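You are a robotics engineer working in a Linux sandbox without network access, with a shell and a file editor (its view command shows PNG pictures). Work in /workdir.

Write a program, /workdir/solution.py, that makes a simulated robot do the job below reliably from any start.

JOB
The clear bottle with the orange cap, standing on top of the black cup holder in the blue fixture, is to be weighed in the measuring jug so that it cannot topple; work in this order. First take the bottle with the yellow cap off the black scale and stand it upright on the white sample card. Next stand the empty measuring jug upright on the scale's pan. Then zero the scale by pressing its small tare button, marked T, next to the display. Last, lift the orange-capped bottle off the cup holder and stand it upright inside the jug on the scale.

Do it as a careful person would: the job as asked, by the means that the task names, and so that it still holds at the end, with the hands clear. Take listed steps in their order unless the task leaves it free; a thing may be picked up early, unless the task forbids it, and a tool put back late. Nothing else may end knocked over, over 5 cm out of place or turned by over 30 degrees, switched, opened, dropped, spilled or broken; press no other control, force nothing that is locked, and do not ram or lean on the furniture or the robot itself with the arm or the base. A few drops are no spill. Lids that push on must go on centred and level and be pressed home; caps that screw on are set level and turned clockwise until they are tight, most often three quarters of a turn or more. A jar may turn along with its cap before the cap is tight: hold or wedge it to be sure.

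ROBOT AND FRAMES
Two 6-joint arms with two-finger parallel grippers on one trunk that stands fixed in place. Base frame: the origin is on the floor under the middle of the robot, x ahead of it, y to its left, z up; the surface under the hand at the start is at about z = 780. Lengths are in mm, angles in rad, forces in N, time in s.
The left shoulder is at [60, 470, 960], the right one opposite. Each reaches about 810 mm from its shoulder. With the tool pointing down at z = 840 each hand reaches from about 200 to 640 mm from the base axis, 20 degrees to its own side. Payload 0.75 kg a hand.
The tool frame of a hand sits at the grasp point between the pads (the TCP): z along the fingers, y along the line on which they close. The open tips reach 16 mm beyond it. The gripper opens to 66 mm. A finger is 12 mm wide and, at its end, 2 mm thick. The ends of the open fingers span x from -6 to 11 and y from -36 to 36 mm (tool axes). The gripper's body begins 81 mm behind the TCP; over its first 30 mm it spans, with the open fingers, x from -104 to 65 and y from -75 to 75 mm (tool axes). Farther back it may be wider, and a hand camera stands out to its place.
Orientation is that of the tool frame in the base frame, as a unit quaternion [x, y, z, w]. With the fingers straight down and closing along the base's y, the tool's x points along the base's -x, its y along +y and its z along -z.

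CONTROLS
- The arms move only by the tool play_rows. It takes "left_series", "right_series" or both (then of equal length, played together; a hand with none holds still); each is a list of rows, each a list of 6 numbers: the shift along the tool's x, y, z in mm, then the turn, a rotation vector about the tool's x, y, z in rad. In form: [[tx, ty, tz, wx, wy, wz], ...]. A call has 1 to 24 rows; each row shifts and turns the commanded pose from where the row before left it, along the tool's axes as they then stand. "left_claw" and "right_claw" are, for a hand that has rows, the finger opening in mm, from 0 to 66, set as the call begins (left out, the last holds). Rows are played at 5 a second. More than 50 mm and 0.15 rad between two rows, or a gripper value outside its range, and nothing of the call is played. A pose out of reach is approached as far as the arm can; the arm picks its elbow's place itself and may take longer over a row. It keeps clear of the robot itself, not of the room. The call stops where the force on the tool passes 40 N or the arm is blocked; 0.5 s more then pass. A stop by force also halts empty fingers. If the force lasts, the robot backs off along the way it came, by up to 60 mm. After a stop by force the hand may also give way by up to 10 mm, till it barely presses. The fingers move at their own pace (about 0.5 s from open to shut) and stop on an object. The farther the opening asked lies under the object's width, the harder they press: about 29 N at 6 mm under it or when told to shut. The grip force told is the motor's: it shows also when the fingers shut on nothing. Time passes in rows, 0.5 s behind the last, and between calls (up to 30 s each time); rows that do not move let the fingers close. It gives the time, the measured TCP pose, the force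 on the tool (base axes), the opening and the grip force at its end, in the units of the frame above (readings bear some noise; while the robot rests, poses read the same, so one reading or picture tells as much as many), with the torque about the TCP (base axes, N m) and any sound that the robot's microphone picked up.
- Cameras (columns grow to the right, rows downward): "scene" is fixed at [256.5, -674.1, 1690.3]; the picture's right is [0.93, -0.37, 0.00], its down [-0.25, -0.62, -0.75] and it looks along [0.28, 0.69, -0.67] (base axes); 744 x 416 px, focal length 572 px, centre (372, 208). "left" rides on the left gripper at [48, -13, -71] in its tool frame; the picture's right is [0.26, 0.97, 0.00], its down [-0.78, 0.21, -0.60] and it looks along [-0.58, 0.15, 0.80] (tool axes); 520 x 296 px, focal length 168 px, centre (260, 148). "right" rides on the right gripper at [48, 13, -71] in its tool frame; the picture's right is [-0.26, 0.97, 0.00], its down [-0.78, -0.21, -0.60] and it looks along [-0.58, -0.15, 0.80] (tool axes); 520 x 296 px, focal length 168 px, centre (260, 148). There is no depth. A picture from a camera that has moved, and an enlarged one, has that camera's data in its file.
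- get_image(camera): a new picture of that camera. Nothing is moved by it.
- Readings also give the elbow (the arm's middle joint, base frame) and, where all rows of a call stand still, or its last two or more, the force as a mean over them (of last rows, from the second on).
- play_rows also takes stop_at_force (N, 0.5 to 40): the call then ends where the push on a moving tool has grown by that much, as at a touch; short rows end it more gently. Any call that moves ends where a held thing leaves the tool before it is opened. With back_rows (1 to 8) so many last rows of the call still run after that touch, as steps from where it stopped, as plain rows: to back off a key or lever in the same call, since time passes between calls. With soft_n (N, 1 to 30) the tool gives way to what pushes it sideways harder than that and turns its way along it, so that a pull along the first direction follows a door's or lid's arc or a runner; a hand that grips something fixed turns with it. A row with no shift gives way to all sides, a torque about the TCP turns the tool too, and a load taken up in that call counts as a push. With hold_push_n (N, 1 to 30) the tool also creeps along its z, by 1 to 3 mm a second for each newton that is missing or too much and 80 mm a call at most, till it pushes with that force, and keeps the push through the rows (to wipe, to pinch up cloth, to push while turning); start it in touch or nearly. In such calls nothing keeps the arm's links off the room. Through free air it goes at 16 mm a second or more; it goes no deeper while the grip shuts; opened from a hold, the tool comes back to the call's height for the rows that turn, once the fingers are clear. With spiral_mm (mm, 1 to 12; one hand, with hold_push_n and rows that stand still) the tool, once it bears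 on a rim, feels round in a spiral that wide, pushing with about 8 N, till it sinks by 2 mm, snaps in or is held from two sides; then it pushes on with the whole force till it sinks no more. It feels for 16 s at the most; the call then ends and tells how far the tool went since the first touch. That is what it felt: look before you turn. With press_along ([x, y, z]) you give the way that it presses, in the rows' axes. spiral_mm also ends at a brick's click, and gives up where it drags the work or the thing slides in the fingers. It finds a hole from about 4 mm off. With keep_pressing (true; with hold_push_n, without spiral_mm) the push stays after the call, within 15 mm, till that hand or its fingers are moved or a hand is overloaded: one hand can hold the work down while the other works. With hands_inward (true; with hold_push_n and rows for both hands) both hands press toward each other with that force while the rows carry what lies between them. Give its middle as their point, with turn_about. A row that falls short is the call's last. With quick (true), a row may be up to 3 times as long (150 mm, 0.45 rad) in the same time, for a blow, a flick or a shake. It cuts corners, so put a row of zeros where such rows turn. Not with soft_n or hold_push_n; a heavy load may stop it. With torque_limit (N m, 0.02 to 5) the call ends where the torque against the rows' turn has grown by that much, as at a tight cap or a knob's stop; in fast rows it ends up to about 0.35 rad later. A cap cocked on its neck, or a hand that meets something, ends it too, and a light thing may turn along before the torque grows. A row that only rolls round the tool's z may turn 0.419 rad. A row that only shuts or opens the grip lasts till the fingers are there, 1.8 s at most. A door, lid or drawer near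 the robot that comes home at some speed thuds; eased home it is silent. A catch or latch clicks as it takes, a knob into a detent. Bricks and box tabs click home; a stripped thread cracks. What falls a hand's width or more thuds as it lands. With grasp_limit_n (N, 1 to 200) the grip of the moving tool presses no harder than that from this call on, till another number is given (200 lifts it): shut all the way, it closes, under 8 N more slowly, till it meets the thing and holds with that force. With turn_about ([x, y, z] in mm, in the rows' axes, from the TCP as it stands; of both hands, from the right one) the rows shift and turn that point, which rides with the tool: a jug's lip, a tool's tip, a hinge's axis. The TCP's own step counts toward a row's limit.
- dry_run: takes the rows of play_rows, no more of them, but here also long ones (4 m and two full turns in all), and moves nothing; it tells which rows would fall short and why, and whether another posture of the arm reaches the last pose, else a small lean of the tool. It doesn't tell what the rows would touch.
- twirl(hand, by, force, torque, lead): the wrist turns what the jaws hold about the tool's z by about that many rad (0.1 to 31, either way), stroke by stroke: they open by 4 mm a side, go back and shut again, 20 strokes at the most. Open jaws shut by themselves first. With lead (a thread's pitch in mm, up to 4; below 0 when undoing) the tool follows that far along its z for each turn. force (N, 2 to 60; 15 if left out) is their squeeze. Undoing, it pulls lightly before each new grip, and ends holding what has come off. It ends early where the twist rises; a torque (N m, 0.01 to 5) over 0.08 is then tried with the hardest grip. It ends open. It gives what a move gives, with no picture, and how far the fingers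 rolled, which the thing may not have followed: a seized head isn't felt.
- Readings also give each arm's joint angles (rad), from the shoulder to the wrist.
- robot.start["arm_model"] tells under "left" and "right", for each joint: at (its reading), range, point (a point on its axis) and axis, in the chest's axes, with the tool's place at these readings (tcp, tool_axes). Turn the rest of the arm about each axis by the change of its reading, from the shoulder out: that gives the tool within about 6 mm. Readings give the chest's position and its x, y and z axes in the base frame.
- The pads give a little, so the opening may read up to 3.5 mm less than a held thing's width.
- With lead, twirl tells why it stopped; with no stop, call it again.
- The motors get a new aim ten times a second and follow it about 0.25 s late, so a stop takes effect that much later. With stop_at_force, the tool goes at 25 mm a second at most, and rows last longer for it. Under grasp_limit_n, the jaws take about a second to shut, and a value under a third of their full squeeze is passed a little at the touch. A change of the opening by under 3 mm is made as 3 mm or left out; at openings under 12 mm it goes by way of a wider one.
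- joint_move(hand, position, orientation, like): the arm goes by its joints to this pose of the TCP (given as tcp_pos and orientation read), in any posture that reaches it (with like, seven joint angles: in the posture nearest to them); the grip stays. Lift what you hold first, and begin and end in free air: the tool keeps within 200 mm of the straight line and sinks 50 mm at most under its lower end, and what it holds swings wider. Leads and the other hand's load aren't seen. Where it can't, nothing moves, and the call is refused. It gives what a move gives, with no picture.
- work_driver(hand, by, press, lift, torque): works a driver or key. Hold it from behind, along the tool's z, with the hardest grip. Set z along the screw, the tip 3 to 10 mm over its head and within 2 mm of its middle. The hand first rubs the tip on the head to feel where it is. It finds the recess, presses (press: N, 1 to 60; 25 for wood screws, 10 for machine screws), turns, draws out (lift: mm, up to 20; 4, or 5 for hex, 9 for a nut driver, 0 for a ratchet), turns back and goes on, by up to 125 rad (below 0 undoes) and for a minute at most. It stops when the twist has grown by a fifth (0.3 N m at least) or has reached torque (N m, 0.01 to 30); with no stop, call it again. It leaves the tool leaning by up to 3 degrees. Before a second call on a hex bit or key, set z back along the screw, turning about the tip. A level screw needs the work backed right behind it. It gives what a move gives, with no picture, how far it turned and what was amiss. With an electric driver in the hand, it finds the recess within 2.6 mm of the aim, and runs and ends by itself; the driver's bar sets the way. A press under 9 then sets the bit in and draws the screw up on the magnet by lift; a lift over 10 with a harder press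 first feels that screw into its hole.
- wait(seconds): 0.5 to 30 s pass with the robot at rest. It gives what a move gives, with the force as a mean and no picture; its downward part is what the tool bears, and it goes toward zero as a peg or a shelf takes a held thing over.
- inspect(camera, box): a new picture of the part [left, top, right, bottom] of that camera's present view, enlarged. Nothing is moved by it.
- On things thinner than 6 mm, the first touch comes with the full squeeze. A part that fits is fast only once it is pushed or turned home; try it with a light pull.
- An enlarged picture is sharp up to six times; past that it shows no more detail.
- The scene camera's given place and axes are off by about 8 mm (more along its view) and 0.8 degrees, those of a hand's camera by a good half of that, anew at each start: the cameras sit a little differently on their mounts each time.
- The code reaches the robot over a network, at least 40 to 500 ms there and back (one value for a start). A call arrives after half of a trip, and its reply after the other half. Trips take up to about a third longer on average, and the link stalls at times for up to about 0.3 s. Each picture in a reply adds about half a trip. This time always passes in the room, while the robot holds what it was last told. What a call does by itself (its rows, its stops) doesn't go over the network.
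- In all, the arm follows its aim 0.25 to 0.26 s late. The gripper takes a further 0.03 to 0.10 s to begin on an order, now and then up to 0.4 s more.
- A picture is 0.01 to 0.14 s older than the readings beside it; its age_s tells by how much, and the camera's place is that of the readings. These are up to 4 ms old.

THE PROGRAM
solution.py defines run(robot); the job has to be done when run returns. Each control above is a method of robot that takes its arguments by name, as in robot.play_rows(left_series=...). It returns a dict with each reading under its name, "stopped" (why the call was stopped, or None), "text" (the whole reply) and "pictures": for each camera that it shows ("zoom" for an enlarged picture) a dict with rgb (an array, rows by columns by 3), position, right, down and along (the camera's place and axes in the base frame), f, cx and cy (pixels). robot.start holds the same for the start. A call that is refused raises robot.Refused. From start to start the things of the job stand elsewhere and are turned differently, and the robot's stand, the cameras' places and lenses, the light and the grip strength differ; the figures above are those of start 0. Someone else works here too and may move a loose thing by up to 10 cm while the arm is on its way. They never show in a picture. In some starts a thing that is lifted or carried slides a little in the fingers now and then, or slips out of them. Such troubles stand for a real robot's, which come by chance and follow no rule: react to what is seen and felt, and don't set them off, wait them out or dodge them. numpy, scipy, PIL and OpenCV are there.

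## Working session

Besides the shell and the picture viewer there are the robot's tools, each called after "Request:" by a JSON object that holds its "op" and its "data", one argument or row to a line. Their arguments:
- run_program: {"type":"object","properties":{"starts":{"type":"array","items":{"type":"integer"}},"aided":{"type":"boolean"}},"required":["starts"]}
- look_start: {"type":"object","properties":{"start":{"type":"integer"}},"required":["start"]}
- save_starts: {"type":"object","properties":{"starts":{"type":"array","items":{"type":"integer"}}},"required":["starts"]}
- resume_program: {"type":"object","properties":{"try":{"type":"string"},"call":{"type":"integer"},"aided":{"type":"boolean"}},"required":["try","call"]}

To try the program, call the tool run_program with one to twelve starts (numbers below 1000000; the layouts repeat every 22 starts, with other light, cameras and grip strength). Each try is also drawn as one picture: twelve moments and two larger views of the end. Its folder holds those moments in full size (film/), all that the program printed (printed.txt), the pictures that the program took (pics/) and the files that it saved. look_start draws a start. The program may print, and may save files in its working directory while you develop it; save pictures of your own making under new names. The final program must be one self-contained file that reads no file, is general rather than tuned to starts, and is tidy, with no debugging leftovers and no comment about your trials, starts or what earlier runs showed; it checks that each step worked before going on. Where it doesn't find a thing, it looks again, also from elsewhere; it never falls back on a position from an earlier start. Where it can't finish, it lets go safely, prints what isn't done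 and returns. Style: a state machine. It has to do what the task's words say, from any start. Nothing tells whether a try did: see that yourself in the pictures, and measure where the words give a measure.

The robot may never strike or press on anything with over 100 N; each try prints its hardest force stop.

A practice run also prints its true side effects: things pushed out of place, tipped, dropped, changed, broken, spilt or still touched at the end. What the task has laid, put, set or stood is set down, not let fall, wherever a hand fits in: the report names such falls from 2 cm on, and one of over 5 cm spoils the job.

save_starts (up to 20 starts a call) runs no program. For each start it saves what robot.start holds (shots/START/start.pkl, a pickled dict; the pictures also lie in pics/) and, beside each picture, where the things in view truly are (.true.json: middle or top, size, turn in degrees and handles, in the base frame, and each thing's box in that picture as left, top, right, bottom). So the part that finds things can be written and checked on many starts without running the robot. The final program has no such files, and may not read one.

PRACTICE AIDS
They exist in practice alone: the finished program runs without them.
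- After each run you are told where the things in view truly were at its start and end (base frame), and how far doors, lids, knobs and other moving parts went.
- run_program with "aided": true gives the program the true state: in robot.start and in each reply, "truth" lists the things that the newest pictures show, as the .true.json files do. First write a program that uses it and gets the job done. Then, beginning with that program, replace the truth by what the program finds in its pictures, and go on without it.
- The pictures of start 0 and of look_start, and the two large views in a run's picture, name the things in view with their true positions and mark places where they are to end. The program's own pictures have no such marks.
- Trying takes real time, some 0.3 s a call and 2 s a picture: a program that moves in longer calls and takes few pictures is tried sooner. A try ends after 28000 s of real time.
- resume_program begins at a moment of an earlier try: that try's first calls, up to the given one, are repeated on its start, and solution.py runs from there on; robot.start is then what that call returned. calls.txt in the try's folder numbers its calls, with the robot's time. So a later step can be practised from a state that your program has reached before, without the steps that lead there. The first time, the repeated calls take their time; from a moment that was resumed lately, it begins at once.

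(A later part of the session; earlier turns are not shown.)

```bash
cd /workdir; cat src/10_vision.py src/15_things.py src/50_eyes.py
```

```text
# ---------------------------------------------------------------------------------- pictures

class View:
    """A picture together with the place and axes (right, down, along) of its camera."""

    def __init__(self, picture, place, axes):
        self.rgb = np.ascontiguousarray(picture["rgb"], np.uint8)
        self.size = np.array(self.rgb.shape[1::-1])
        self.f = picture["f"]
        self.centre = np.array([picture["cx"], picture["cy"]]) - 0.5
        self.place, self.axes = place, axes
        self.free = np.ones(self.rgb.shape[:2], np.float32)
        self._edges = {}

    def local(self, points):
        return (points - self.place) @ self.axes

    def project(self, points):
        local = self.local(points)
        return self.centre + self.f * local[..., :2] / np.maximum(local[..., 2:], 1.0)

    def pixels_per_mm(self, point):
        return self.f / max(self.local(point)[2], 30.0)

    def hide(self, corners):
        """Leave out the part of the picture that a body with these corners covers."""
        hull = cv2.convexHull(np.clip(self.project(corners), -5000, 5000).astype(np.int32))
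        cv2.fillConvexPoly(self.free, hull, 0.0)
        cv2.polylines(self.free, [hull], True, 0.0, 7)
        self._edges = {}

    def sample(self, image, points):
        """The values of an image of this view where the points (rows, columns, 3) show."""
        pixels = np.clip(self.project(points), -10, 10000).astype(np.float32)
        return cv2.remap(image, pixels, None, cv2.INTER_LINEAR)

    def shows(self, points):
        """The share of the points that lies in the picture and not behind the fingers."""
        return float(self.sample(self.free, np.reshape(points, (1, -1, 3))).mean())

    def median(self, image, points):
        """The usual value of an image at those of the points that show."""
        values = self.sample(image, points[None])[self.sample(self.free, points[None]) > 0.5]
        return float(np.median(values)) if len(values) else 0.0

    def tones(self, hues=None):
        """The picture on a log scale or, given a range of hues, how strongly it has those."""
        image = self.rgb.astype(np.float32)
        if hues is None:
            return np.log(image + 16)
        hue, saturation, value = cv2.split(cv2.cvtColor(image, cv2.COLOR_RGB2HSV))
        inside = np.clip(np.minimum(hue - hues[0], hues[1] - hue) / 3 + 0.5, 0, 1)
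        return (inside * np.maximum((saturation - 0.33) * value - 3, 0) / 40)[..., None]

    def edges(self, hues, blur):
        """Edge directions as doubled-angle vectors whose length hardly depends on contrast."""
        blur = 0 if blur < 0.7 else min(round(2 * np.log2(blur)), 8) + 2
        if (hues, 0) not in self._edges:
            image = cv2.GaussianBlur(self.tones(hues), (0, 0), 0.8)
            gx, gy = (np.atleast_3d(cv2.Sobel(image, -1, k, 1 - k)) for k in (1, 0))
            power = (gx * gx + gy * gy).sum(2)
            faint = 3 * np.median(power) + (0.003 if hues is None else 0.1)
            weight = self.free / (cv2.GaussianBlur(power, (0, 0), 2.0) + faint)
            field = np.dstack([(gx * gx - gy * gy).sum(2), 2 * (gx * gy).sum(2)])
            self._edges[hues, 0] = (field * weight[..., None]).astype(np.float32)
        if (hues, blur) not in self._edges:
            self._edges[hues, blur] = cv2.GaussianBlur(self._edges[hues, 0], (0, 0),
                                                       2 ** (blur / 2 - 1))
        return self._edges[hues, blur]


class Outline:
    """The edges of a thing as short strokes. Strokes that face the camera turn with the view."""

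    def __init__(self, strokes, facing=(), hues=None, turning=True):
        self.strokes = np.concatenate([*strokes, *facing]).astype(np.float32)
        self.facing = np.arange(len(self.strokes)) >= sum(map(len, strokes))
        self.hues, self.turning = hues, turning and bool(strokes)
        self.size = float(np.linalg.norm(self.strokes[..., :2], axis=-1).mean())

    def placed(self, poses, eye):
        """The strokes' ends for poses (x, y, z, yaw), as (pose, stroke, end, xyz)."""
        poses = np.asarray(poses, np.float32)
        towards = np.arctan2(eye[1] - poses[:, 1], eye[0] - poses[:, 0]).astype(np.float32)
        yaw = np.where(self.facing, towards[:, None], poses[:, 3:4])[..., None]
        c, s, (x, y, z) = np.cos(yaw), np.sin(yaw), np.moveaxis(self.strokes, -1, 0)
        turned = np.stack(np.broadcast_arrays(c * x - s * y, s * x + c * y, z), -1)
        return turned + poses[:, None, None, :3]

    def match(self, view, poses, blur=0):
        """How well the picture's edges follow the strokes, for each pose."""
        scores = []
        for first in range(0, len(poses), 2000):
            ends = view.project(self.placed(poses[first:first + 2000], view.place))
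            middle = np.clip((ends[:, :, 0] + ends[:, :, 1]) / 2, -10, 10000).astype(np.float32)
            dx, dy = np.moveaxis(ends[:, :, 1] - ends[:, :, 0], -1, 0)
            seen = cv2.remap(view.edges(self.hues, blur), middle, None, cv2.INTER_LINEAR)
            along = seen[..., 0] * (dy * dy - dx * dx) - seen[..., 1] * 2 * dx * dy
            scores.append((along / (dx * dx + dy * dy + 1e-9)).mean(1))
        return np.concatenate(scores)

    def refine(self, view, pose, step, loose=False):
        """Climb to the best pose nearby, at its height or (loose) also at another distance."""
        pose = np.array(pose, float)
        scale = view.pixels_per_mm(pose[:3])
        moves = np.eye(4)[:2]
        if loose:
            sight = pose[:3] - view.place
            across = unit(np.cross(sight, view.axes[:, 1]))
            moves = np.c_[[across, unit(np.cross(sight, across)), 0.7 * sight / self.size],
                          np.zeros(3)]
        if self.turning:
            moves = np.vstack([moves, [0, 0, 0, 1.2 / self.size]])
        pattern = np.array(list(itertools.product((0, -1, 1), repeat=len(moves)))) @ moves
        while step * scale > 0.1:
            for _ in range(4):
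                best = self.match(view, pose + step * pattern, step * scale).argmax()
                pose = pose + step * pattern[best]
                if best == 0:
                    break
            step *= 0.6
        return pose, float(self.match(view, pose[None])[0])

    def search(self, view, area, z, yaws, step, count):
        """The most promising poses on a grid over an area at height z."""
        xs, ys = (np.arange(low, high + step, step) for low, high in area)
        poses = np.stack(np.meshgrid(xs, ys, [z], yaws, indexing="ij"), -1).reshape(-1, 4)
        blur = 0.6 * step * view.pixels_per_mm(poses.mean(0)[:3])
        scores = self.match(view, poses, blur).reshape(len(xs), len(ys), -1)
        peaks = np.flatnonzero(scores == maximum_filter(scores, (5, 5, 3), mode="wrap"))
        return poses[peaks[np.argsort(-scores.ravel()[peaks])[:count]]]


def line(points, spacing):
    """Strokes along a chain of points."""
    points = np.asarray(points, float)
    run = np.r_[0, np.cumsum(np.linalg.norm(np.diff(points, axis=0), axis=1))]
    count = max(round(run[-1] / spacing), 1)
    at = (np.arange(count)[:, None] + [0.4, 0.6]) * run[-1] / count
    return np.stack([np.interp(at, run, points[:, k]) for k in range(3)], -1)


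def arc(radius, z, start=0, end=360, centre=(0, 0)):
    angles = deg(np.linspace(start, end, 73))
    return np.c_[centre[0] + radius * np.cos(angles), centre[1] + radius * np.sin(angles),
                 np.full(len(angles), float(z))]


def rectangle(length, width, x=0.0, corner=0.0):
    signs = ((1, 1), (-1, 1), (-1, -1), (1, -1))
    points = np.vstack([arc(corner, 0, 90 * k, 90 * k + 90,
                            (x + sx * (length / 2 - corner), sy * (width / 2 - corner)))
                        for k, (sx, sy) in enumerate(signs)])
    return np.vstack([points, points[:1]])


def jug_rim():
    from_spout = np.abs(np.linspace(-180, 180, 73))
    return arc(JUG_RIM_RADIUS + 12.4 * np.exp(-(from_spout / 19.5) ** 2), 0)


def jug_handle():
    arm = [[(62, y, -13.5), (86, y, -13.5), (93.5, y, -19.5)] for y in (-10.3, 10.3)]
    bar = [[(96.5 + x, y, -33), (93.8 + x, y, -108)]
           for x, y in ((0, -10.3), (0, 10.3), (-4.5, 0), (4.5, 0))]
    return [line(edge, 3) for edge in arm] + [line(edge, 12) for edge in bar]


def flanks(top_radius, top, foot_radius, foot, spacing):
    """The two sides and the near half of the foot of an upright round body."""
    sides = [[(1, s * top_radius, top), (1, s * foot_radius, foot)] for s in (-1, 1)]
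    return [line(edge, spacing) for edge in sides + [arc(foot_radius, foot, -90, 90)]]


def cap_outline(hues, spacing):
    top = CAP_HEIGHT / 2
    return Outline([], [line(arc(CAP_RADIUS, top), spacing)]
                   + flanks(CAP_RADIUS, top, CAP_RADIUS, -top, spacing), hues)


def in_frame(points, pose):
    """Points of a thing, given in its own frame, as they lie when it has this pose."""
    return np.asarray(points) @ turn_z(pose[3]).T + pose[:3]


def around(point, reach):
    return [(middle - reach, middle + reach) for middle in point[:2]]


class Kind:
    """How a thing is recognised: by a rough outline to search with, then by a fine one.

    Its pose lies `height` above what it stands on. Its patch is a rectangle that must be brighter,
    or more coloured, than its surroundings by `contrast`. From low down it can't be measured.
    """

    def __init__(self, name, height, rough, fine, step, yaws, score, patch, contrast, steepness):
        self.name, self.height, self.rough, self.fine, self.step = name, height, rough, fine, step
        self.yaws = np.arange(yaws) * 2 * np.pi / yaws
        self.score, self.patch, self.contrast, self.steepness = score, patch, contrast, steepness

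    def shown(self, view, pose):
        """The share of the outline that the view shows, or zero if it is too small or flat."""
        sight = view.place - pose[:3]
        if (sight[2] < np.sin(self.steepness) * np.linalg.norm(sight) or view.local(pose[:3])[2] < 60
                or self.fine.size * view.pixels_per_mm(pose[:3]) < 5):
            return 0.0
        return view.shows(self.fine.placed([pose], view.place))

    def accepts(self, view, pose, score):
        """Whether a fit is good enough to be the thing itself."""
        shown = self.shown(view, pose)
        if shown < 0.6 or score < self.score * shown:
            return False
        tones = view.tones(self.fine.hues).mean(2)
        inner, outer = (view.median(tones, in_frame(line(rectangle(*self.patch), 3)[:, 0] * k, pose))
                        for k in (0.8, 1.4))
        return inner - outer > self.contrast and (self.fine.hues is not None or inner > np.log(55))

    def fits(self, view, area, z, count):
        """The best fitting poses in an area at about this height, with their scores."""
        poses = self.rough.search(view, area, z, self.yaws if self.rough.turning else [0.0],
                                  self.step, count)
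        poses = [self.rough.refine(view, pose, self.step / 2)[0] for pose in poses]
        if self.fine.turning and not self.rough.turning:
            poses = [turned for pose in poses
                     for turned in self.fine.search(view, around(pose, 3), z, self.yaws, 3, 2)]
        fits = sorted((self.fine.refine(view, pose, 2) for pose in poses), key=lambda fit: -fit[1])
        return [self.fine.refine(view, pose, 2, loose=True) for pose, _ in fits[:4]]

    def best(self, view, fits):
        """The best of the fits that is good enough, or None."""
        fits = sorted(fits, key=lambda fit: -fit[1])
        return next((pose for pose, score in fits if self.accepts(view, pose, score)), None)


def bottle_kind(name, hues):
    return Kind(name, CAP_ABOVE_FOOT, cap_outline(hues, 8), cap_outline(hues, 2), step=6, yaws=1,
                score=0.8, patch=(36, 36), contrast=0.2, steepness=deg(-40))


JUG_FLANKS = (JUG_RIM_RADIUS, -6, JUG_FOOT_RADIUS, -JUG_HEIGHT)
SCALE_TOP = rectangle(*SCALE_SIZE, SCALE_MIDDLE, 20)
YELLOW = bottle_kind("the yellow-capped bottle", (37, 68))
ORANGE = bottle_kind("the orange-capped bottle", (12, 33))
CARD = Kind("the card", CARD_Z - TABLE_Z, Outline([line(rectangle(*CARD_SIZE), 16)]),
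            Outline([line(rectangle(*CARD_SIZE), 4)]),
            step=10, yaws=40, score=1.3, patch=CARD_SIZE, contrast=0.04, steepness=deg(22))
JUG = Kind("the jug", JUG_HEIGHT,
           Outline([], [line(arc(JUG_RIM_RADIUS, 0), 12)] + flanks(*JUG_FLANKS, 14)),
           Outline([line(jug_rim(), 3)] + jug_handle(), flanks(*JUG_FLANKS, 12)),
           step=8, yaws=72, score=0.82, patch=(70, 70), contrast=-1.0, steepness=deg(22))
SCALE = Kind("the scale", PAN_Z - TABLE_Z + 0.4,
             Outline([line(SCALE_TOP, 28), line(rectangle(*DISPLAY_SIZE), 12)]),
             Outline([line(SCALE_TOP, 10), line(rectangle(*DISPLAY_SIZE), 2.5),
                      line(arc(8.7, BUTTON_ON_SCALE[2], centre=BUTTON_ON_SCALE[:2]), 5)]),
             step=12, yaws=48, score=1.2, patch=DISPLAY_SIZE, contrast=0.2, steepness=deg(22))
DISPLAY = Outline([line(rectangle(*DISPLAY_SIZE), 2)])
KINDS = (SCALE, CARD, JUG, YELLOW, ORANGE)

# The open fingers as a hand's camera sees them, in the tool frame.
FINGER_EDGES = np.array([[(15.3, 51.1, -20), (8.2, 36.1, 14.8)],
                         [(8.2, 32.8, 14.8), (-2.3, 32.8, 14.8)],
                         [(-2.3, 33.4, 14.8), (-10.9, 35.2, -16)]])
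FINGER_CORNERS = np.vstack([*FINGER_EDGES, (23.4, 68.3, -60), (-24.6, 38.1, -65)])
FINGERS = Outline([line(edge * (1, s, 1), 1.2) for s in (-1, 1) for edge in FINGER_EDGES],
                  turning=False)


def finger_offset(view):
    """How far the open fingers show from where they are, in a view set in the tool frame."""
    sight = unit(-view.place)
    poses = np.vstack([FINGERS.search(view, around(d * sight, 11), d * sight[2], [0.0], 1.2, 1)
                       for d in range(-24, 25, 6)])
    poses = poses[np.argsort(-FINGERS.match(view, poses, 2))[:3]]
    pose, score = max((FINGERS.refine(view, pose, 0.8, loose=True) for pose in poses),
                      key=lambda fit: fit[1])
    return pose[:3], score


def display_ink(view, pose):
    """The dark marks on the scale's display, upright and at four pixels to the millimetre."""
    x, y = np.meshgrid(np.arange(11, -11, -0.25), np.arange(29, -29, -0.25), indexing="ij")
    shade = view.sample(view.rgb[..., 1], in_frame(np.dstack([x, y, 0 * x]), pose))
    return shade < np.mean(np.percentile(shade, (2, 80)))


def reads_zero(ink):
    """Whether the marks are just two: a ring and the unit behind it."""
    count, labels, boxes, _ = cv2.connectedComponentsWithStats(ink.astype(np.uint8))
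    marks = sorted(tuple(box) for box in boxes[1:] if box[4] > 120)
    if len(marks) != 2:
        return False
    left, top, width, height, _ = marks[0]
    digit = ink[top:top + height, left:left + width]
    middle = digit[height // 3:2 * height // 3]
    return bool(width < 0.9 * height and not middle[:, width // 2].any()
                and middle[:, :width // 2].any(1).all() and middle[:, width // 2:].any(1).all())


# -------------------------------------------------------------------------------- perception

class Eyes:
    """Takes pictures and keeps the world up to date with what they show."""

    def __init__(self, robot, world):
        self.robot, self.world = robot, world
        self.mount_shift, self.mount_score = {}, Counter()
        self.yaw_detail, self.cameras, self.views = Counter(), {}, {}
        self.seen = set()

    def take(self, arm=None, box=None):
        """A new view, or an enlarged part of it, from an arm's camera or the scene camera."""
        name = arm.side if arm else "scene"
        if box is None:
            picture = self.robot.get_image(camera=name)["pictures"][name]
        else:
            picture = self.robot.inspect(camera=name, box=box)["pictures"]["zoom"]
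        place = np.array(picture["position"], float)
        axes = np.array([picture["right"], picture["down"], picture["along"]], float).T
        view = View(picture, place, axes)
        if arm:
            tool = forward(name, arm.joints)
            view.place, view.axes = (place - tool.tcp) @ tool.axes, tool.axes.T @ axes
            if box is None:
                self.find_fingers(arm, view)
            view.place = view.place - self.mount_shift.get(name, 0)
            for side in (-1, 1):
                view.hide((FINGER_CORNERS - (0, (OPEN - arm.width) / 2, 0)) * (1, side, 1))
        camera = Camera(name, arm.joints if arm else None, view.place, view.axes)
        view.place, view.axes = self.world.locate(camera)
        if box is None:
            self.cameras[name], self.views[name] = camera, view
        return camera, view

    def find_fingers(self, arm, view):
        """Tell from the open fingers how a hand's camera sits on its mount."""
        if self.mount_score[arm.side] < 1.6 and arm.width > OPEN - 1:
            shift, score = finger_offset(view)
            if score > max(1.2, self.mount_score[arm.side]):
                self.mount_shift[arm.side], self.mount_score[arm.side] = shift, score

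    def enlarge(self, arm, view, points):
        """An enlarged view of the part of a view where these points show."""
        pixels = view.project(np.reshape(points, (-1, 3)))
        middle, half = pixels.mean(0), np.maximum(0.6 * np.ptp(pixels, axis=0) + 6, 30)
        middle = np.clip(middle, 0, view.size)
        corners = np.clip([middle - half, middle + half], 0, view.size)
        return self.take(arm, [int(edge) for edge in corners.ravel()])

    def worth(self, side, stance):
        """How much a hand's camera would show of the things from a stance, and from how near."""
        view = copy.copy(self.views[side])
        joints = self.world.joints(side, stance)
        view.place, view.axes = self.world.locate(self.cameras[side]._replace(joints=joints))
        poses = {kind: self.world[kind] for kind in KINDS if kind in self.world}
        return sum(max(kind.shown(view, pose) - 0.6, 0) / (400 + apart(stance.tcp, pose))
                   for kind, pose in poses.items())

    def heights(self, kind):
        """The heights at which a thing is to be looked for."""
        if kind in self.world:
            return [self.world[kind][2]]
        grounds = {YELLOW: [PAN_Z], ORANGE: [HOLDER_Z, PAN_Z]}.get(kind, [TABLE_Z])
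        return [ground + kind.height for ground in grounds]

    def grounded(self, kind, view, pose):
        """The pose on the same line of sight at which the thing stands on something, or None."""
        sight = pose[:3] - view.place
        for ground in sorted((HOLDER_Z, PAN_Z + JUG_FLOOR, PAN_Z, CARD_Z, TABLE_Z),
                             key=lambda z: abs(z + kind.height - pose[2])):
            rise = ground + kind.height - pose[2]
            point = pose[:3] + (rise * UP if abs(sight[2]) < 0.25 * np.linalg.norm(sight)
                                else sight * rise / sight[2])
            if (ground in self.grounds(kind, point)
                    and np.linalg.norm(point - pose[:3]) < 15 + 0.2 * np.linalg.norm(sight)):
                return np.append(point, pose[3])
        return None

    def grounds(self, kind, point):
        """What a thing could be standing on at a point."""
        if kind in (SCALE, CARD):
            return [TABLE_Z]
        grounds = [self.world.ground(point)]
        if kind is ORANGE:
            if JUG in self.world and apart(point, self.world[JUG]) < 35:
                grounds = [self.world.ground(self.world[JUG]) + JUG_FLOOR]
            grounds.append(HOLDER_Z)
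        return grounds

    def search(self, kind, view, area):
        """The fits of a thing in those parts of an area that a view shows."""
        count = 8 if area is WORK_AREA else 3
        return [fit for z in self.heights(kind) for fit in kind.fits(view, area, z, count)]

    @staticmethod
    def discrepancy(camera, view, pose, off):
        """The size of an offset, of which a camera tells the part along its view but poorly."""
        along = unit(pose[:3] - view.place)
        return np.linalg.norm(off - along * (off @ along) * (0.97 if camera.name == "scene" else 0.6))

    def note(self, kind, camera, view, pose, slack):
        """Record a sighting. If it lies more than `slack` from the thing, that has been moved."""
        off = self.world[kind][:3] - pose[:3] if kind in self.world else None
        if off is None or self.discrepancy(camera, view, pose, off) > slack:
            grounded = self.grounded(kind, view, pose)
            if grounded is None:
                return
            self.world.put(kind, grounded)
            self.yaw_detail[kind] = 0
        detail = view.pixels_per_mm(pose[:3])
        if detail > 0.5 * self.yaw_detail[kind]:
            self.world.yaw_of[kind], self.yaw_detail[kind] = pose[3], detail
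        if camera.name != "scene" or not self.world.seen_by("scene", kind):
            self.world.sight(kind, camera, view, pose)
        self.seen.add(kind)

    def watch(self, kind, view):
        """Check with the scene camera that a thing is where it was, or else search for it."""
        watched = kind in self.world and self.world.seen_by("scene", kind)
        if watched:
            pose, score = kind.fine.refine(view, self.world[kind], 1.5)
            if apart(pose, self.world[kind]) < 3.5 and kind.accepts(view, pose, score):
                self.seen.add(kind)
                return
        area = around(self.world[kind], 130) if kind in self.world else WORK_AREA
        hints = [(pose, 1.25 * score) for pose, score in self.search(kind, view, area)]
        for _ in range(2):
            hint = kind.best(view, hints)
            if hint is None:
                return
            camera, zoom = self.enlarge(None, view, kind.fine.placed([hint], view.place))
            pose = kind.best(zoom, kind.fits(zoom, around(hint, 10), hint[2], 2))
            if pose is not None:
                self.note(kind, camera, zoom, pose, 3.5 if watched else 8)
                return
            hints = [fit for fit in hints if apart(fit[0], hint) > 30]

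    def spot(self, kind, camera, view):
        """Look for a thing in the view of a hand's camera."""
        if kind in self.world:
            middles = [self.world[kind]]
        else:
            middles = itertools.product(*(np.arange(low + 120, high, 240) for low, high in WORK_AREA))
        fits = []
        for middle in middles:
            area = around(middle, 130)
            if view.shows([(x, y, self.heights(kind)[0]) for x in np.linspace(*area[0], 5)
                           for y in np.linspace(*area[1], 5)]) > 0.1:
                fits += self.search(kind, view, area)
        if kind in self.world and kind.shown(view, self.world[kind]):
            fits.append(kind.fine.refine(view, self.world[kind], 4, loose=True))
        pose = kind.best(view, fits)
        if pose is not None:
            sure = kind not in self.seen and self.world.seen_by(camera.name) >= 6
            slack = 7 + 0.02 * np.linalg.norm(pose[:3] - view.place) if sure else np.inf
            self.note(kind, camera, view, pose, slack)

    def look(self, arm=None, kinds=KINDS):
        """Look for standing things with the scene camera and, if given, an arm's own."""
        self.seen = set()
        view = self.take()[1]
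        for kind in kinds:
            self.watch(kind, view)
        if arm:
            camera, view = self.take(arm)
            for kind in kinds:
                self.spot(kind, camera, view)
        if self.world.sightings:
            self.world.solve()
        return self.seen

    def reads_zero(self, arm):
        """Whether the scale's display shows zero to a hand's camera, or else to the scene's."""
        frame = in_frame(rectangle(*DISPLAY_SIZE), self.world[SCALE])
        for own in (arm, None):
            view = self.take(own)[1]
            if view.shows(frame) > 0.9:
                zoom = self.enlarge(own, view, in_frame(rectangle(90, 140), self.world[SCALE]))[1]
                pose = DISPLAY.refine(zoom, self.world[SCALE], 3, loose=True)[0]
                if reads_zero(display_ink(zoom, pose)):
                    return True
        return False
```

```bash
cd /workdir; cat src/60_plan.py
```

```text
# ---------------------------------------------------------------------------------- planning

# The hand as balls (x, y, z, radius) in the tool frame: fingers, body, camera and its counterpart.
FINGER_BALLS = np.array([(2.5, 33, 8, 9), (2.5, 42, -15, 17), (2.5, 52, -50, 24)])
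BODY_BALLS = np.array([(0, 42, -108, 34), (0, -42, -108, 34), (48, 0, -86, 27), (-40, 0, -102, 24),
                       (-80, 0, -102, 26), (0, 0, -150, 40), (0, 0, -200, 40)])
FIXTURE_RADIUS, FIXTURE_TOP = 225.0, HOLDER_Z + 12
PLATFORM_FRONT, PLATFORM_TOP, COLUMN_RADIUS = 178.0, 835.0, 64.0
SAFE_Z, SAFE_RADIUS = 1120.0, 430.0
ABOVE, LIFT, CLEARANCE = 34.0, 28.0, 18.0

# A hold on a thing: the stance that takes it, and the thing's offset and yaw in the heading's frame.
Grip = namedtuple("Grip", "kind side stance offset yaw")


def in_front(side, heading, radius, z, pitch=0.0):
    """A stance given from the shoulder; the heading counts towards the robot's middle."""
    tcp = SHOULDER[side] + radius * level(heading * (1 if side == "right" else -1))
    return Stance(np.array([tcp[0], tcp[1], z]), pitch)


def outwards(side, point):
    return level(bearing(point[:3] - SHOULDER[side]))


def gate(side, stance):
    """The stance nearest to this one from which the arm can swing freely."""
    radius = np.clip(apart(stance.tcp, SHOULDER[side]), 250 + 130 * np.sin(stance.pitch), SAFE_RADIUS)
    x, y, _ = SHOULDER[side] + radius * outwards(side, stance.tcp)
    return stance._replace(tcp=np.array([x, y, max(SAFE_Z, stance.tcp[2])]))


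def vantage(side, point):
    """A stance in free air from which a hand's camera looks down on a point."""
    return gate(side, Stance(point[:3] - 130 * outwards(side, point), 0.0))


def standing(kind, point, ground):
    """Where a thing's pose lies when it stands on a ground at a point."""
    return np.array([point[0], point[1], ground + kind.height])


def body(kind, pose):
    """A standing thing as upright cylinders (x, y, radius, bottom, top)."""
    foot = pose[2] - kind.height
    if kind is JUG:
        spout, handle = in_frame([(-50, 0, 0), (85, 0, 0)], pose)
        return np.array([(*pose[:2], JUG_RIM_RADIUS + 1, foot, pose[2]),
                         (*spout[:2], 22, pose[2] - 30, pose[2]),
                         (*handle[:2], 19, foot + 30, pose[2] - 9)])
    return np.array([(*pose[:2], BOTTLE_RADIUS, foot, pose[2] - 20),
                     (*pose[:2], CAP_RADIUS, foot, pose[2] + CAP_HEIGHT / 2)])


def gap(cylinders, others):
    """The least room between two sets of upright cylinders."""
    a, b = cylinders[:, None], others[None]
    sideways = np.linalg.norm(a[..., :2] - b[..., :2], axis=-1) - a[..., 2] - b[..., 2]
    return np.maximum(sideways, np.maximum(a[..., 3] - b[..., 4], b[..., 3] - a[..., 4])).min()


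def as_cylinders(centres, radii):
    return np.c_[centres[:, :2], radii, centres[:, 2] - radii, centres[:, 2] + radii]


class Planner:
    """Chooses stances and ways that the arms reach and that keep clear of everything."""

    def __init__(self, world):
        self.world = world
        self.fixture = None

    def obstacles(self, *but):
        """Upright cylinders for the fixture and for all standing things but those named."""
        rows = [body(kind, self.world[kind]) for kind in (JUG, YELLOW, ORANGE)
                if kind in self.world and kind not in but]
        if self.fixture is not None:
            rows.append([(*self.fixture[:2], FIXTURE_RADIUS, TABLE_Z, FIXTURE_TOP)])
        return np.vstack([(0, 0, 0, -1, 0), *rows])

    def room(self, side, stance, obstacles, grip=None, opening=OPEN):
        """How clear an arm, with what it holds, stays of obstacles and of the robot's stand."""
        joints = self.world.joints(side, stance)
        if joints is None:
            return -np.inf
        arm = self.world.posture(side, joints)
        fingers = FINGER_BALLS - (0, (OPEN - opening) / 2, 0, 0)
        balls = np.vstack([fingers, fingers * (1, -1, 1, 1), BODY_BALLS])
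        hand = as_cylinders(arm.tcp + balls[:, :3] @ arm.axes.T, balls[:, 3])
        if grip:
            hand = np.vstack([hand, body(grip.kind, self.carried(grip, stance))])
        stand = np.array([(*SHOULDER[side][:2], COLUMN_RADIUS, 0, 1000),
                          (PLATFORM_FRONT - 1e5, 0, 1e5, 0, PLATFORM_TOP)])
        forearm = as_cylinders(np.linspace(arm.wrist, arm.elbow, 5), np.full(5, 40))
        return min(gap(hand, np.vstack([obstacles, stand])), gap(forearm, obstacles))

    def room_along(self, side, stances, obstacles, grip=None):
        least = np.inf
        for a, b in zip(stances, stances[1:]):
            for share in np.linspace(0, 1, int(a.distance(b) / 30) + 2):
                least = min(least, self.room(side, a.towards(b, share), obstacles, grip))
                if least < 0:
                    return least
        return least

    def raised(self, side, stance, by):
        """The stance lifted: straight up, but also drawn in a little at a long reach."""
        joints = self.world.joints(side, stance)
        inwards = 0.4 * np.clip(by, 0, 70) if joints is not None and joints[2] < 1.0 else 0.0
        return stance.shifted(by * UP - inwards * outwards(side, stance.tcp))

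    def hover(self, side, stance):
        """Where the hand waits before it goes to a stance, and has that place in view."""
        over = self.raised(side, stance, ABOVE)
        for back in (55, 25, 0):
            hover = over.shifted(-back * self.world.axes(side, stance)[:, 2])
            if self.world.joints(side, hover) is not None:
                break
        return hover

    def way_in(self, side, stance):
        hover = self.hover(side, stance)
        return [gate(side, hover), hover, self.raised(side, stance, ABOVE), stance]

    def stance_for(self, side, point, offset, pitch, turn, bank=0.0):
        """The stance at which the point lies at an offset, in the heading's frame, from the TCP."""
        stance = Stance(point[:3], pitch, turn, bank)
        for _ in range(5):
            stance = stance._replace(tcp=point[:3] - turn_z(self.world.heading(side, stance)) @ offset)
        return stance

    def carried(self, grip, stance):
        """The pose of a held thing."""
        heading = self.world.heading(grip.side, stance)
        return np.append(stance.tcp + turn_z(heading) @ grip.offset, heading + grip.yaw)

    def holding(self, grip, point, turn):
        """The stance that holds a thing at a point."""
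        return self.stance_for(grip.side, point, grip.offset, grip.stance.pitch, turn, grip.stance.bank)

    def grip(self, kind, side, pitch, turn=0.0, flank=0):
        """A bottle is taken by its cap, the jug by its wall on the hand's left or right flank."""
        pose = self.world[kind]
        bank = -flank * deg(3.5)
        axes = turn_x(bank) @ turn_y(np.pi - pitch)
        if kind is JUG:
            offset = axes @ PAD + (0, -flank * (JUG_RIM_RADIUS - 1.5), 13)
        else:
            offset = axes @ (PAD + (0, 0, 3))
        stance = self.stance_for(side, pose, offset, pitch, turn, bank)
        return Grip(kind, side, stance, offset, pose[3] - self.world.heading(side, stance))

    def regrip(self, grip):
        """The same hold on the thing as it now stands."""
        stance = grip.stance
        return self.grip(grip.kind, grip.side, stance.pitch, stance.turn, -np.sign(stance.bank))

    def grips(self, kind):
        """The holds on a thing that can be reached, with what speaks against each."""
        if kind is JUG:
            choices = itertools.product(SIDES, deg([0, 15, 30, 42]), deg(np.arange(-90, 91, 15)), (-1, 1))
        else:
            choices = itertools.product(SIDES, deg([30, 45, 60, 70, 78, 84, 90]))
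        obstacles = self.obstacles(kind)
        for choice in choices:
            grip = self.grip(kind, *choice)
            if kind is not JUG or self.on_plain_wall(grip):
                cost = self.cost(grip.side, grip.stance, obstacles)
                if cost < np.inf:
                    yield cost, grip

    @staticmethod
    def on_plain_wall(grip, margin=0.0):
        """Whether the fingers keep clear of the jug's handle and spout."""
        return deg(42) - margin < abs(wrap(grip.yaw - bearing(-grip.offset))) < deg(125) + margin

    def cost(self, side, stance, obstacles, grip=None):
        """What speaks against working in a stance: little room, a long reach or an odd posture."""
        stances = [stance, self.raised(side, stance, ABOVE), self.hover(side, stance)]
        room = min(self.room(side, each, obstacles, held)
                   for each, held in zip(stances, (grip, grip, None)))
        if room < 4:
            return np.inf
        elbow = min(self.world.joints(side, each)[2] for each in stances)
        return (4 * max(0, 40 - room) + 150 * max(0, 1.05 - elbow) + 40 * stance.pitch
                + 15 * abs(stance.turn))

    def handle_misfit(self, yaw):
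        """How far the jug's handle or spout would reach into the way of the later steps."""
        pan = self.world.pan()
        from_hand = abs(wrap(yaw - bearing(SHOULDER["right"] - pan)))
        from_button = abs(wrap(yaw - bearing(in_frame(BUTTON_ON_SCALE, self.world[SCALE]) - pan)))
        return max(abs(from_hand - deg(95)) - deg(30), deg(85) - from_button, 0)

    def set_downs(self, grip, point):
        """The stances that stand a held thing at a point, the best first, with their costs."""
        obstacles = self.obstacles(grip.kind, *([JUG] if grip.kind is ORANGE else []))
        options = []
        for turn in deg(np.arange(-135, 136, 15)) if grip.kind is JUG else [0.0]:
            stance = self.holding(grip, point, turn)
            awkward = self.handle_misfit(self.carried(grip, stance)[3]) if grip.kind is JUG else 0
            if awkward < deg(15) or apart(point, self.world.pan()) > 30:
                cost = self.cost(grip.side, stance, obstacles, grip)
                if cost < np.inf:
                    options.append((cost + 300 * awkward + 10 * abs(turn - grip.stance.turn), stance))
        return sorted(options, key=lambda option: option[0])

    def route(self, grip, start, end):
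        """The lowest and shortest way for a held thing from over one stance to over another."""
        obstacles = self.obstacles(grip.kind)
        foot_at = lambda stance: self.carried(grip, stance)[2] - grip.kind.height
        lowest = max(PAN_Z, foot_at(end)) + LIFT
        aside = np.cross(UP, end.tcp - start.tcp) / max(apart(start.tcp, end.tcp), 1)
        best = (4, None)
        for foot, detour in sorted(itertools.product((lowest, 880, 965, 1010, 1065),
                                                     (0, -70, 70, -140, 140, -210, 210)),
                                   key=lambda way: 2 * way[0] + abs(way[1])):
            if foot < lowest:
                continue
            first, last = (self.raised(grip.side, each, foot - foot_at(each)) for each in (start, end))
            way = [first, first.towards(last, 0.5).shifted(detour * aside), last]
            if detour and not all(low < v < high for v, (low, high) in zip(way[1].tcp, CLEAR_AREA)):
                continue
            room = self.room_along(grip.side, way, obstacles, grip)
            best = max(best, (room, way if detour else way[::2]), key=lambda option: option[0])
            if room > CLEARANCE:
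                break
        return best[1]

    def transfer(self, kind, point):
        """The best hold by which one arm can take a thing to a point, or None."""
        options = [(cost + more, grip, end) for cost, grip in self.grips(kind)
                   for more, end in self.set_downs(grip, point)[:1]]
        obstacles = self.obstacles(kind)
        for _, grip, end in sorted(options, key=lambda option: option[0])[:12]:
            if (self.room_along(grip.side, self.way_in(grip.side, grip.stance), obstacles) > 4
                    and self.route(grip, grip.stance, end)):
                return grip
        return None

    def stopovers(self, kind):
        """Free places on the table that both arms reach, the handiest first."""
        grid = itertools.product(*(np.arange(low + 40, high, 40) for low, high in CLEAR_AREA))
        points = [standing(kind, point, TABLE_Z) for point in grid
                  if all(self.world.ground(np.r_[point, 0] + 85 * level(angle)) == TABLE_Z
                         for angle in deg(np.arange(0, 360, 30)))]
        points = [point for point in points if apart(point, self.world[kind]) > 60
                  and gap(body(kind, np.append(point, 0)), self.obstacles(kind)) > 50]
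        return sorted(points, key=lambda point: max(apart(point, at) for at in SHOULDER.values()))

    def button_presses(self):
        """The ways to put a corner of the shut fingers on the tare button, the best first."""
        obstacles, options = self.obstacles(), []
        for pitch, turn in itertools.product(deg([0, 12, 24, 36]), deg(np.arange(-135, 136, 15))):
            stance = self.on_button(pitch, turn)
            room = min(self.room("right", stance, obstacles, opening=SHUT),
                       self.room("right", stance.shifted(2 * ABOVE * UP), obstacles))
            if room > 2:
                options.append((4 * max(0, 35 - room) + 15 * abs(turn) - 10 * pitch, pitch, turn))
        return [option[1:] for option in sorted(options)]

    def on_button(self, pitch, turn):
        button = in_frame(BUTTON_ON_SCALE, self.world[SCALE])
        tip = turn_y(np.pi - pitch) @ (7.0 if pitch else PAD[0], 0, 15.5)
        return self.stance_for("right", button, tip, pitch, turn)

    def parks(self, side, eye):
        """Stances out of the way, first those that hide least from the scene camera."""
        points = [self.world[kind][:3] for kind in KINDS if kind in self.world] * 12
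        points += list(itertools.product((300, 420, 600, 750), range(-400, 401, 100), (850,)))
        sights = np.array(points) - eye
        sights /= np.linalg.norm(sights, axis=1, keepdims=True)

        def hidden(stance):
            arm = self.world.posture(side, self.world.joints(side, stance))
            hand = np.linspace(arm.wrist, arm.tcp - 60 * arm.axes[:, 2], 3)
            balls = np.vstack([np.linspace(SHOULDER[side], arm.elbow, 5),
                               np.linspace(arm.elbow, arm.wrist, 5), hand]) - eye
            off = np.linalg.norm(np.cross(balls[:, None], sights[None]), axis=-1)
            return np.clip((np.r_[[75] * 10, [130] * 3][:, None] - off) / 40, 0, 1).max(0).sum()

        return sorted((in_front(side, heading, radius, SAFE_Z) for heading in deg([-25, 0, -50, -70, 15])
                       for radius in (240, 330) if radius < 300 or heading > deg(-40)), key=hidden)
```

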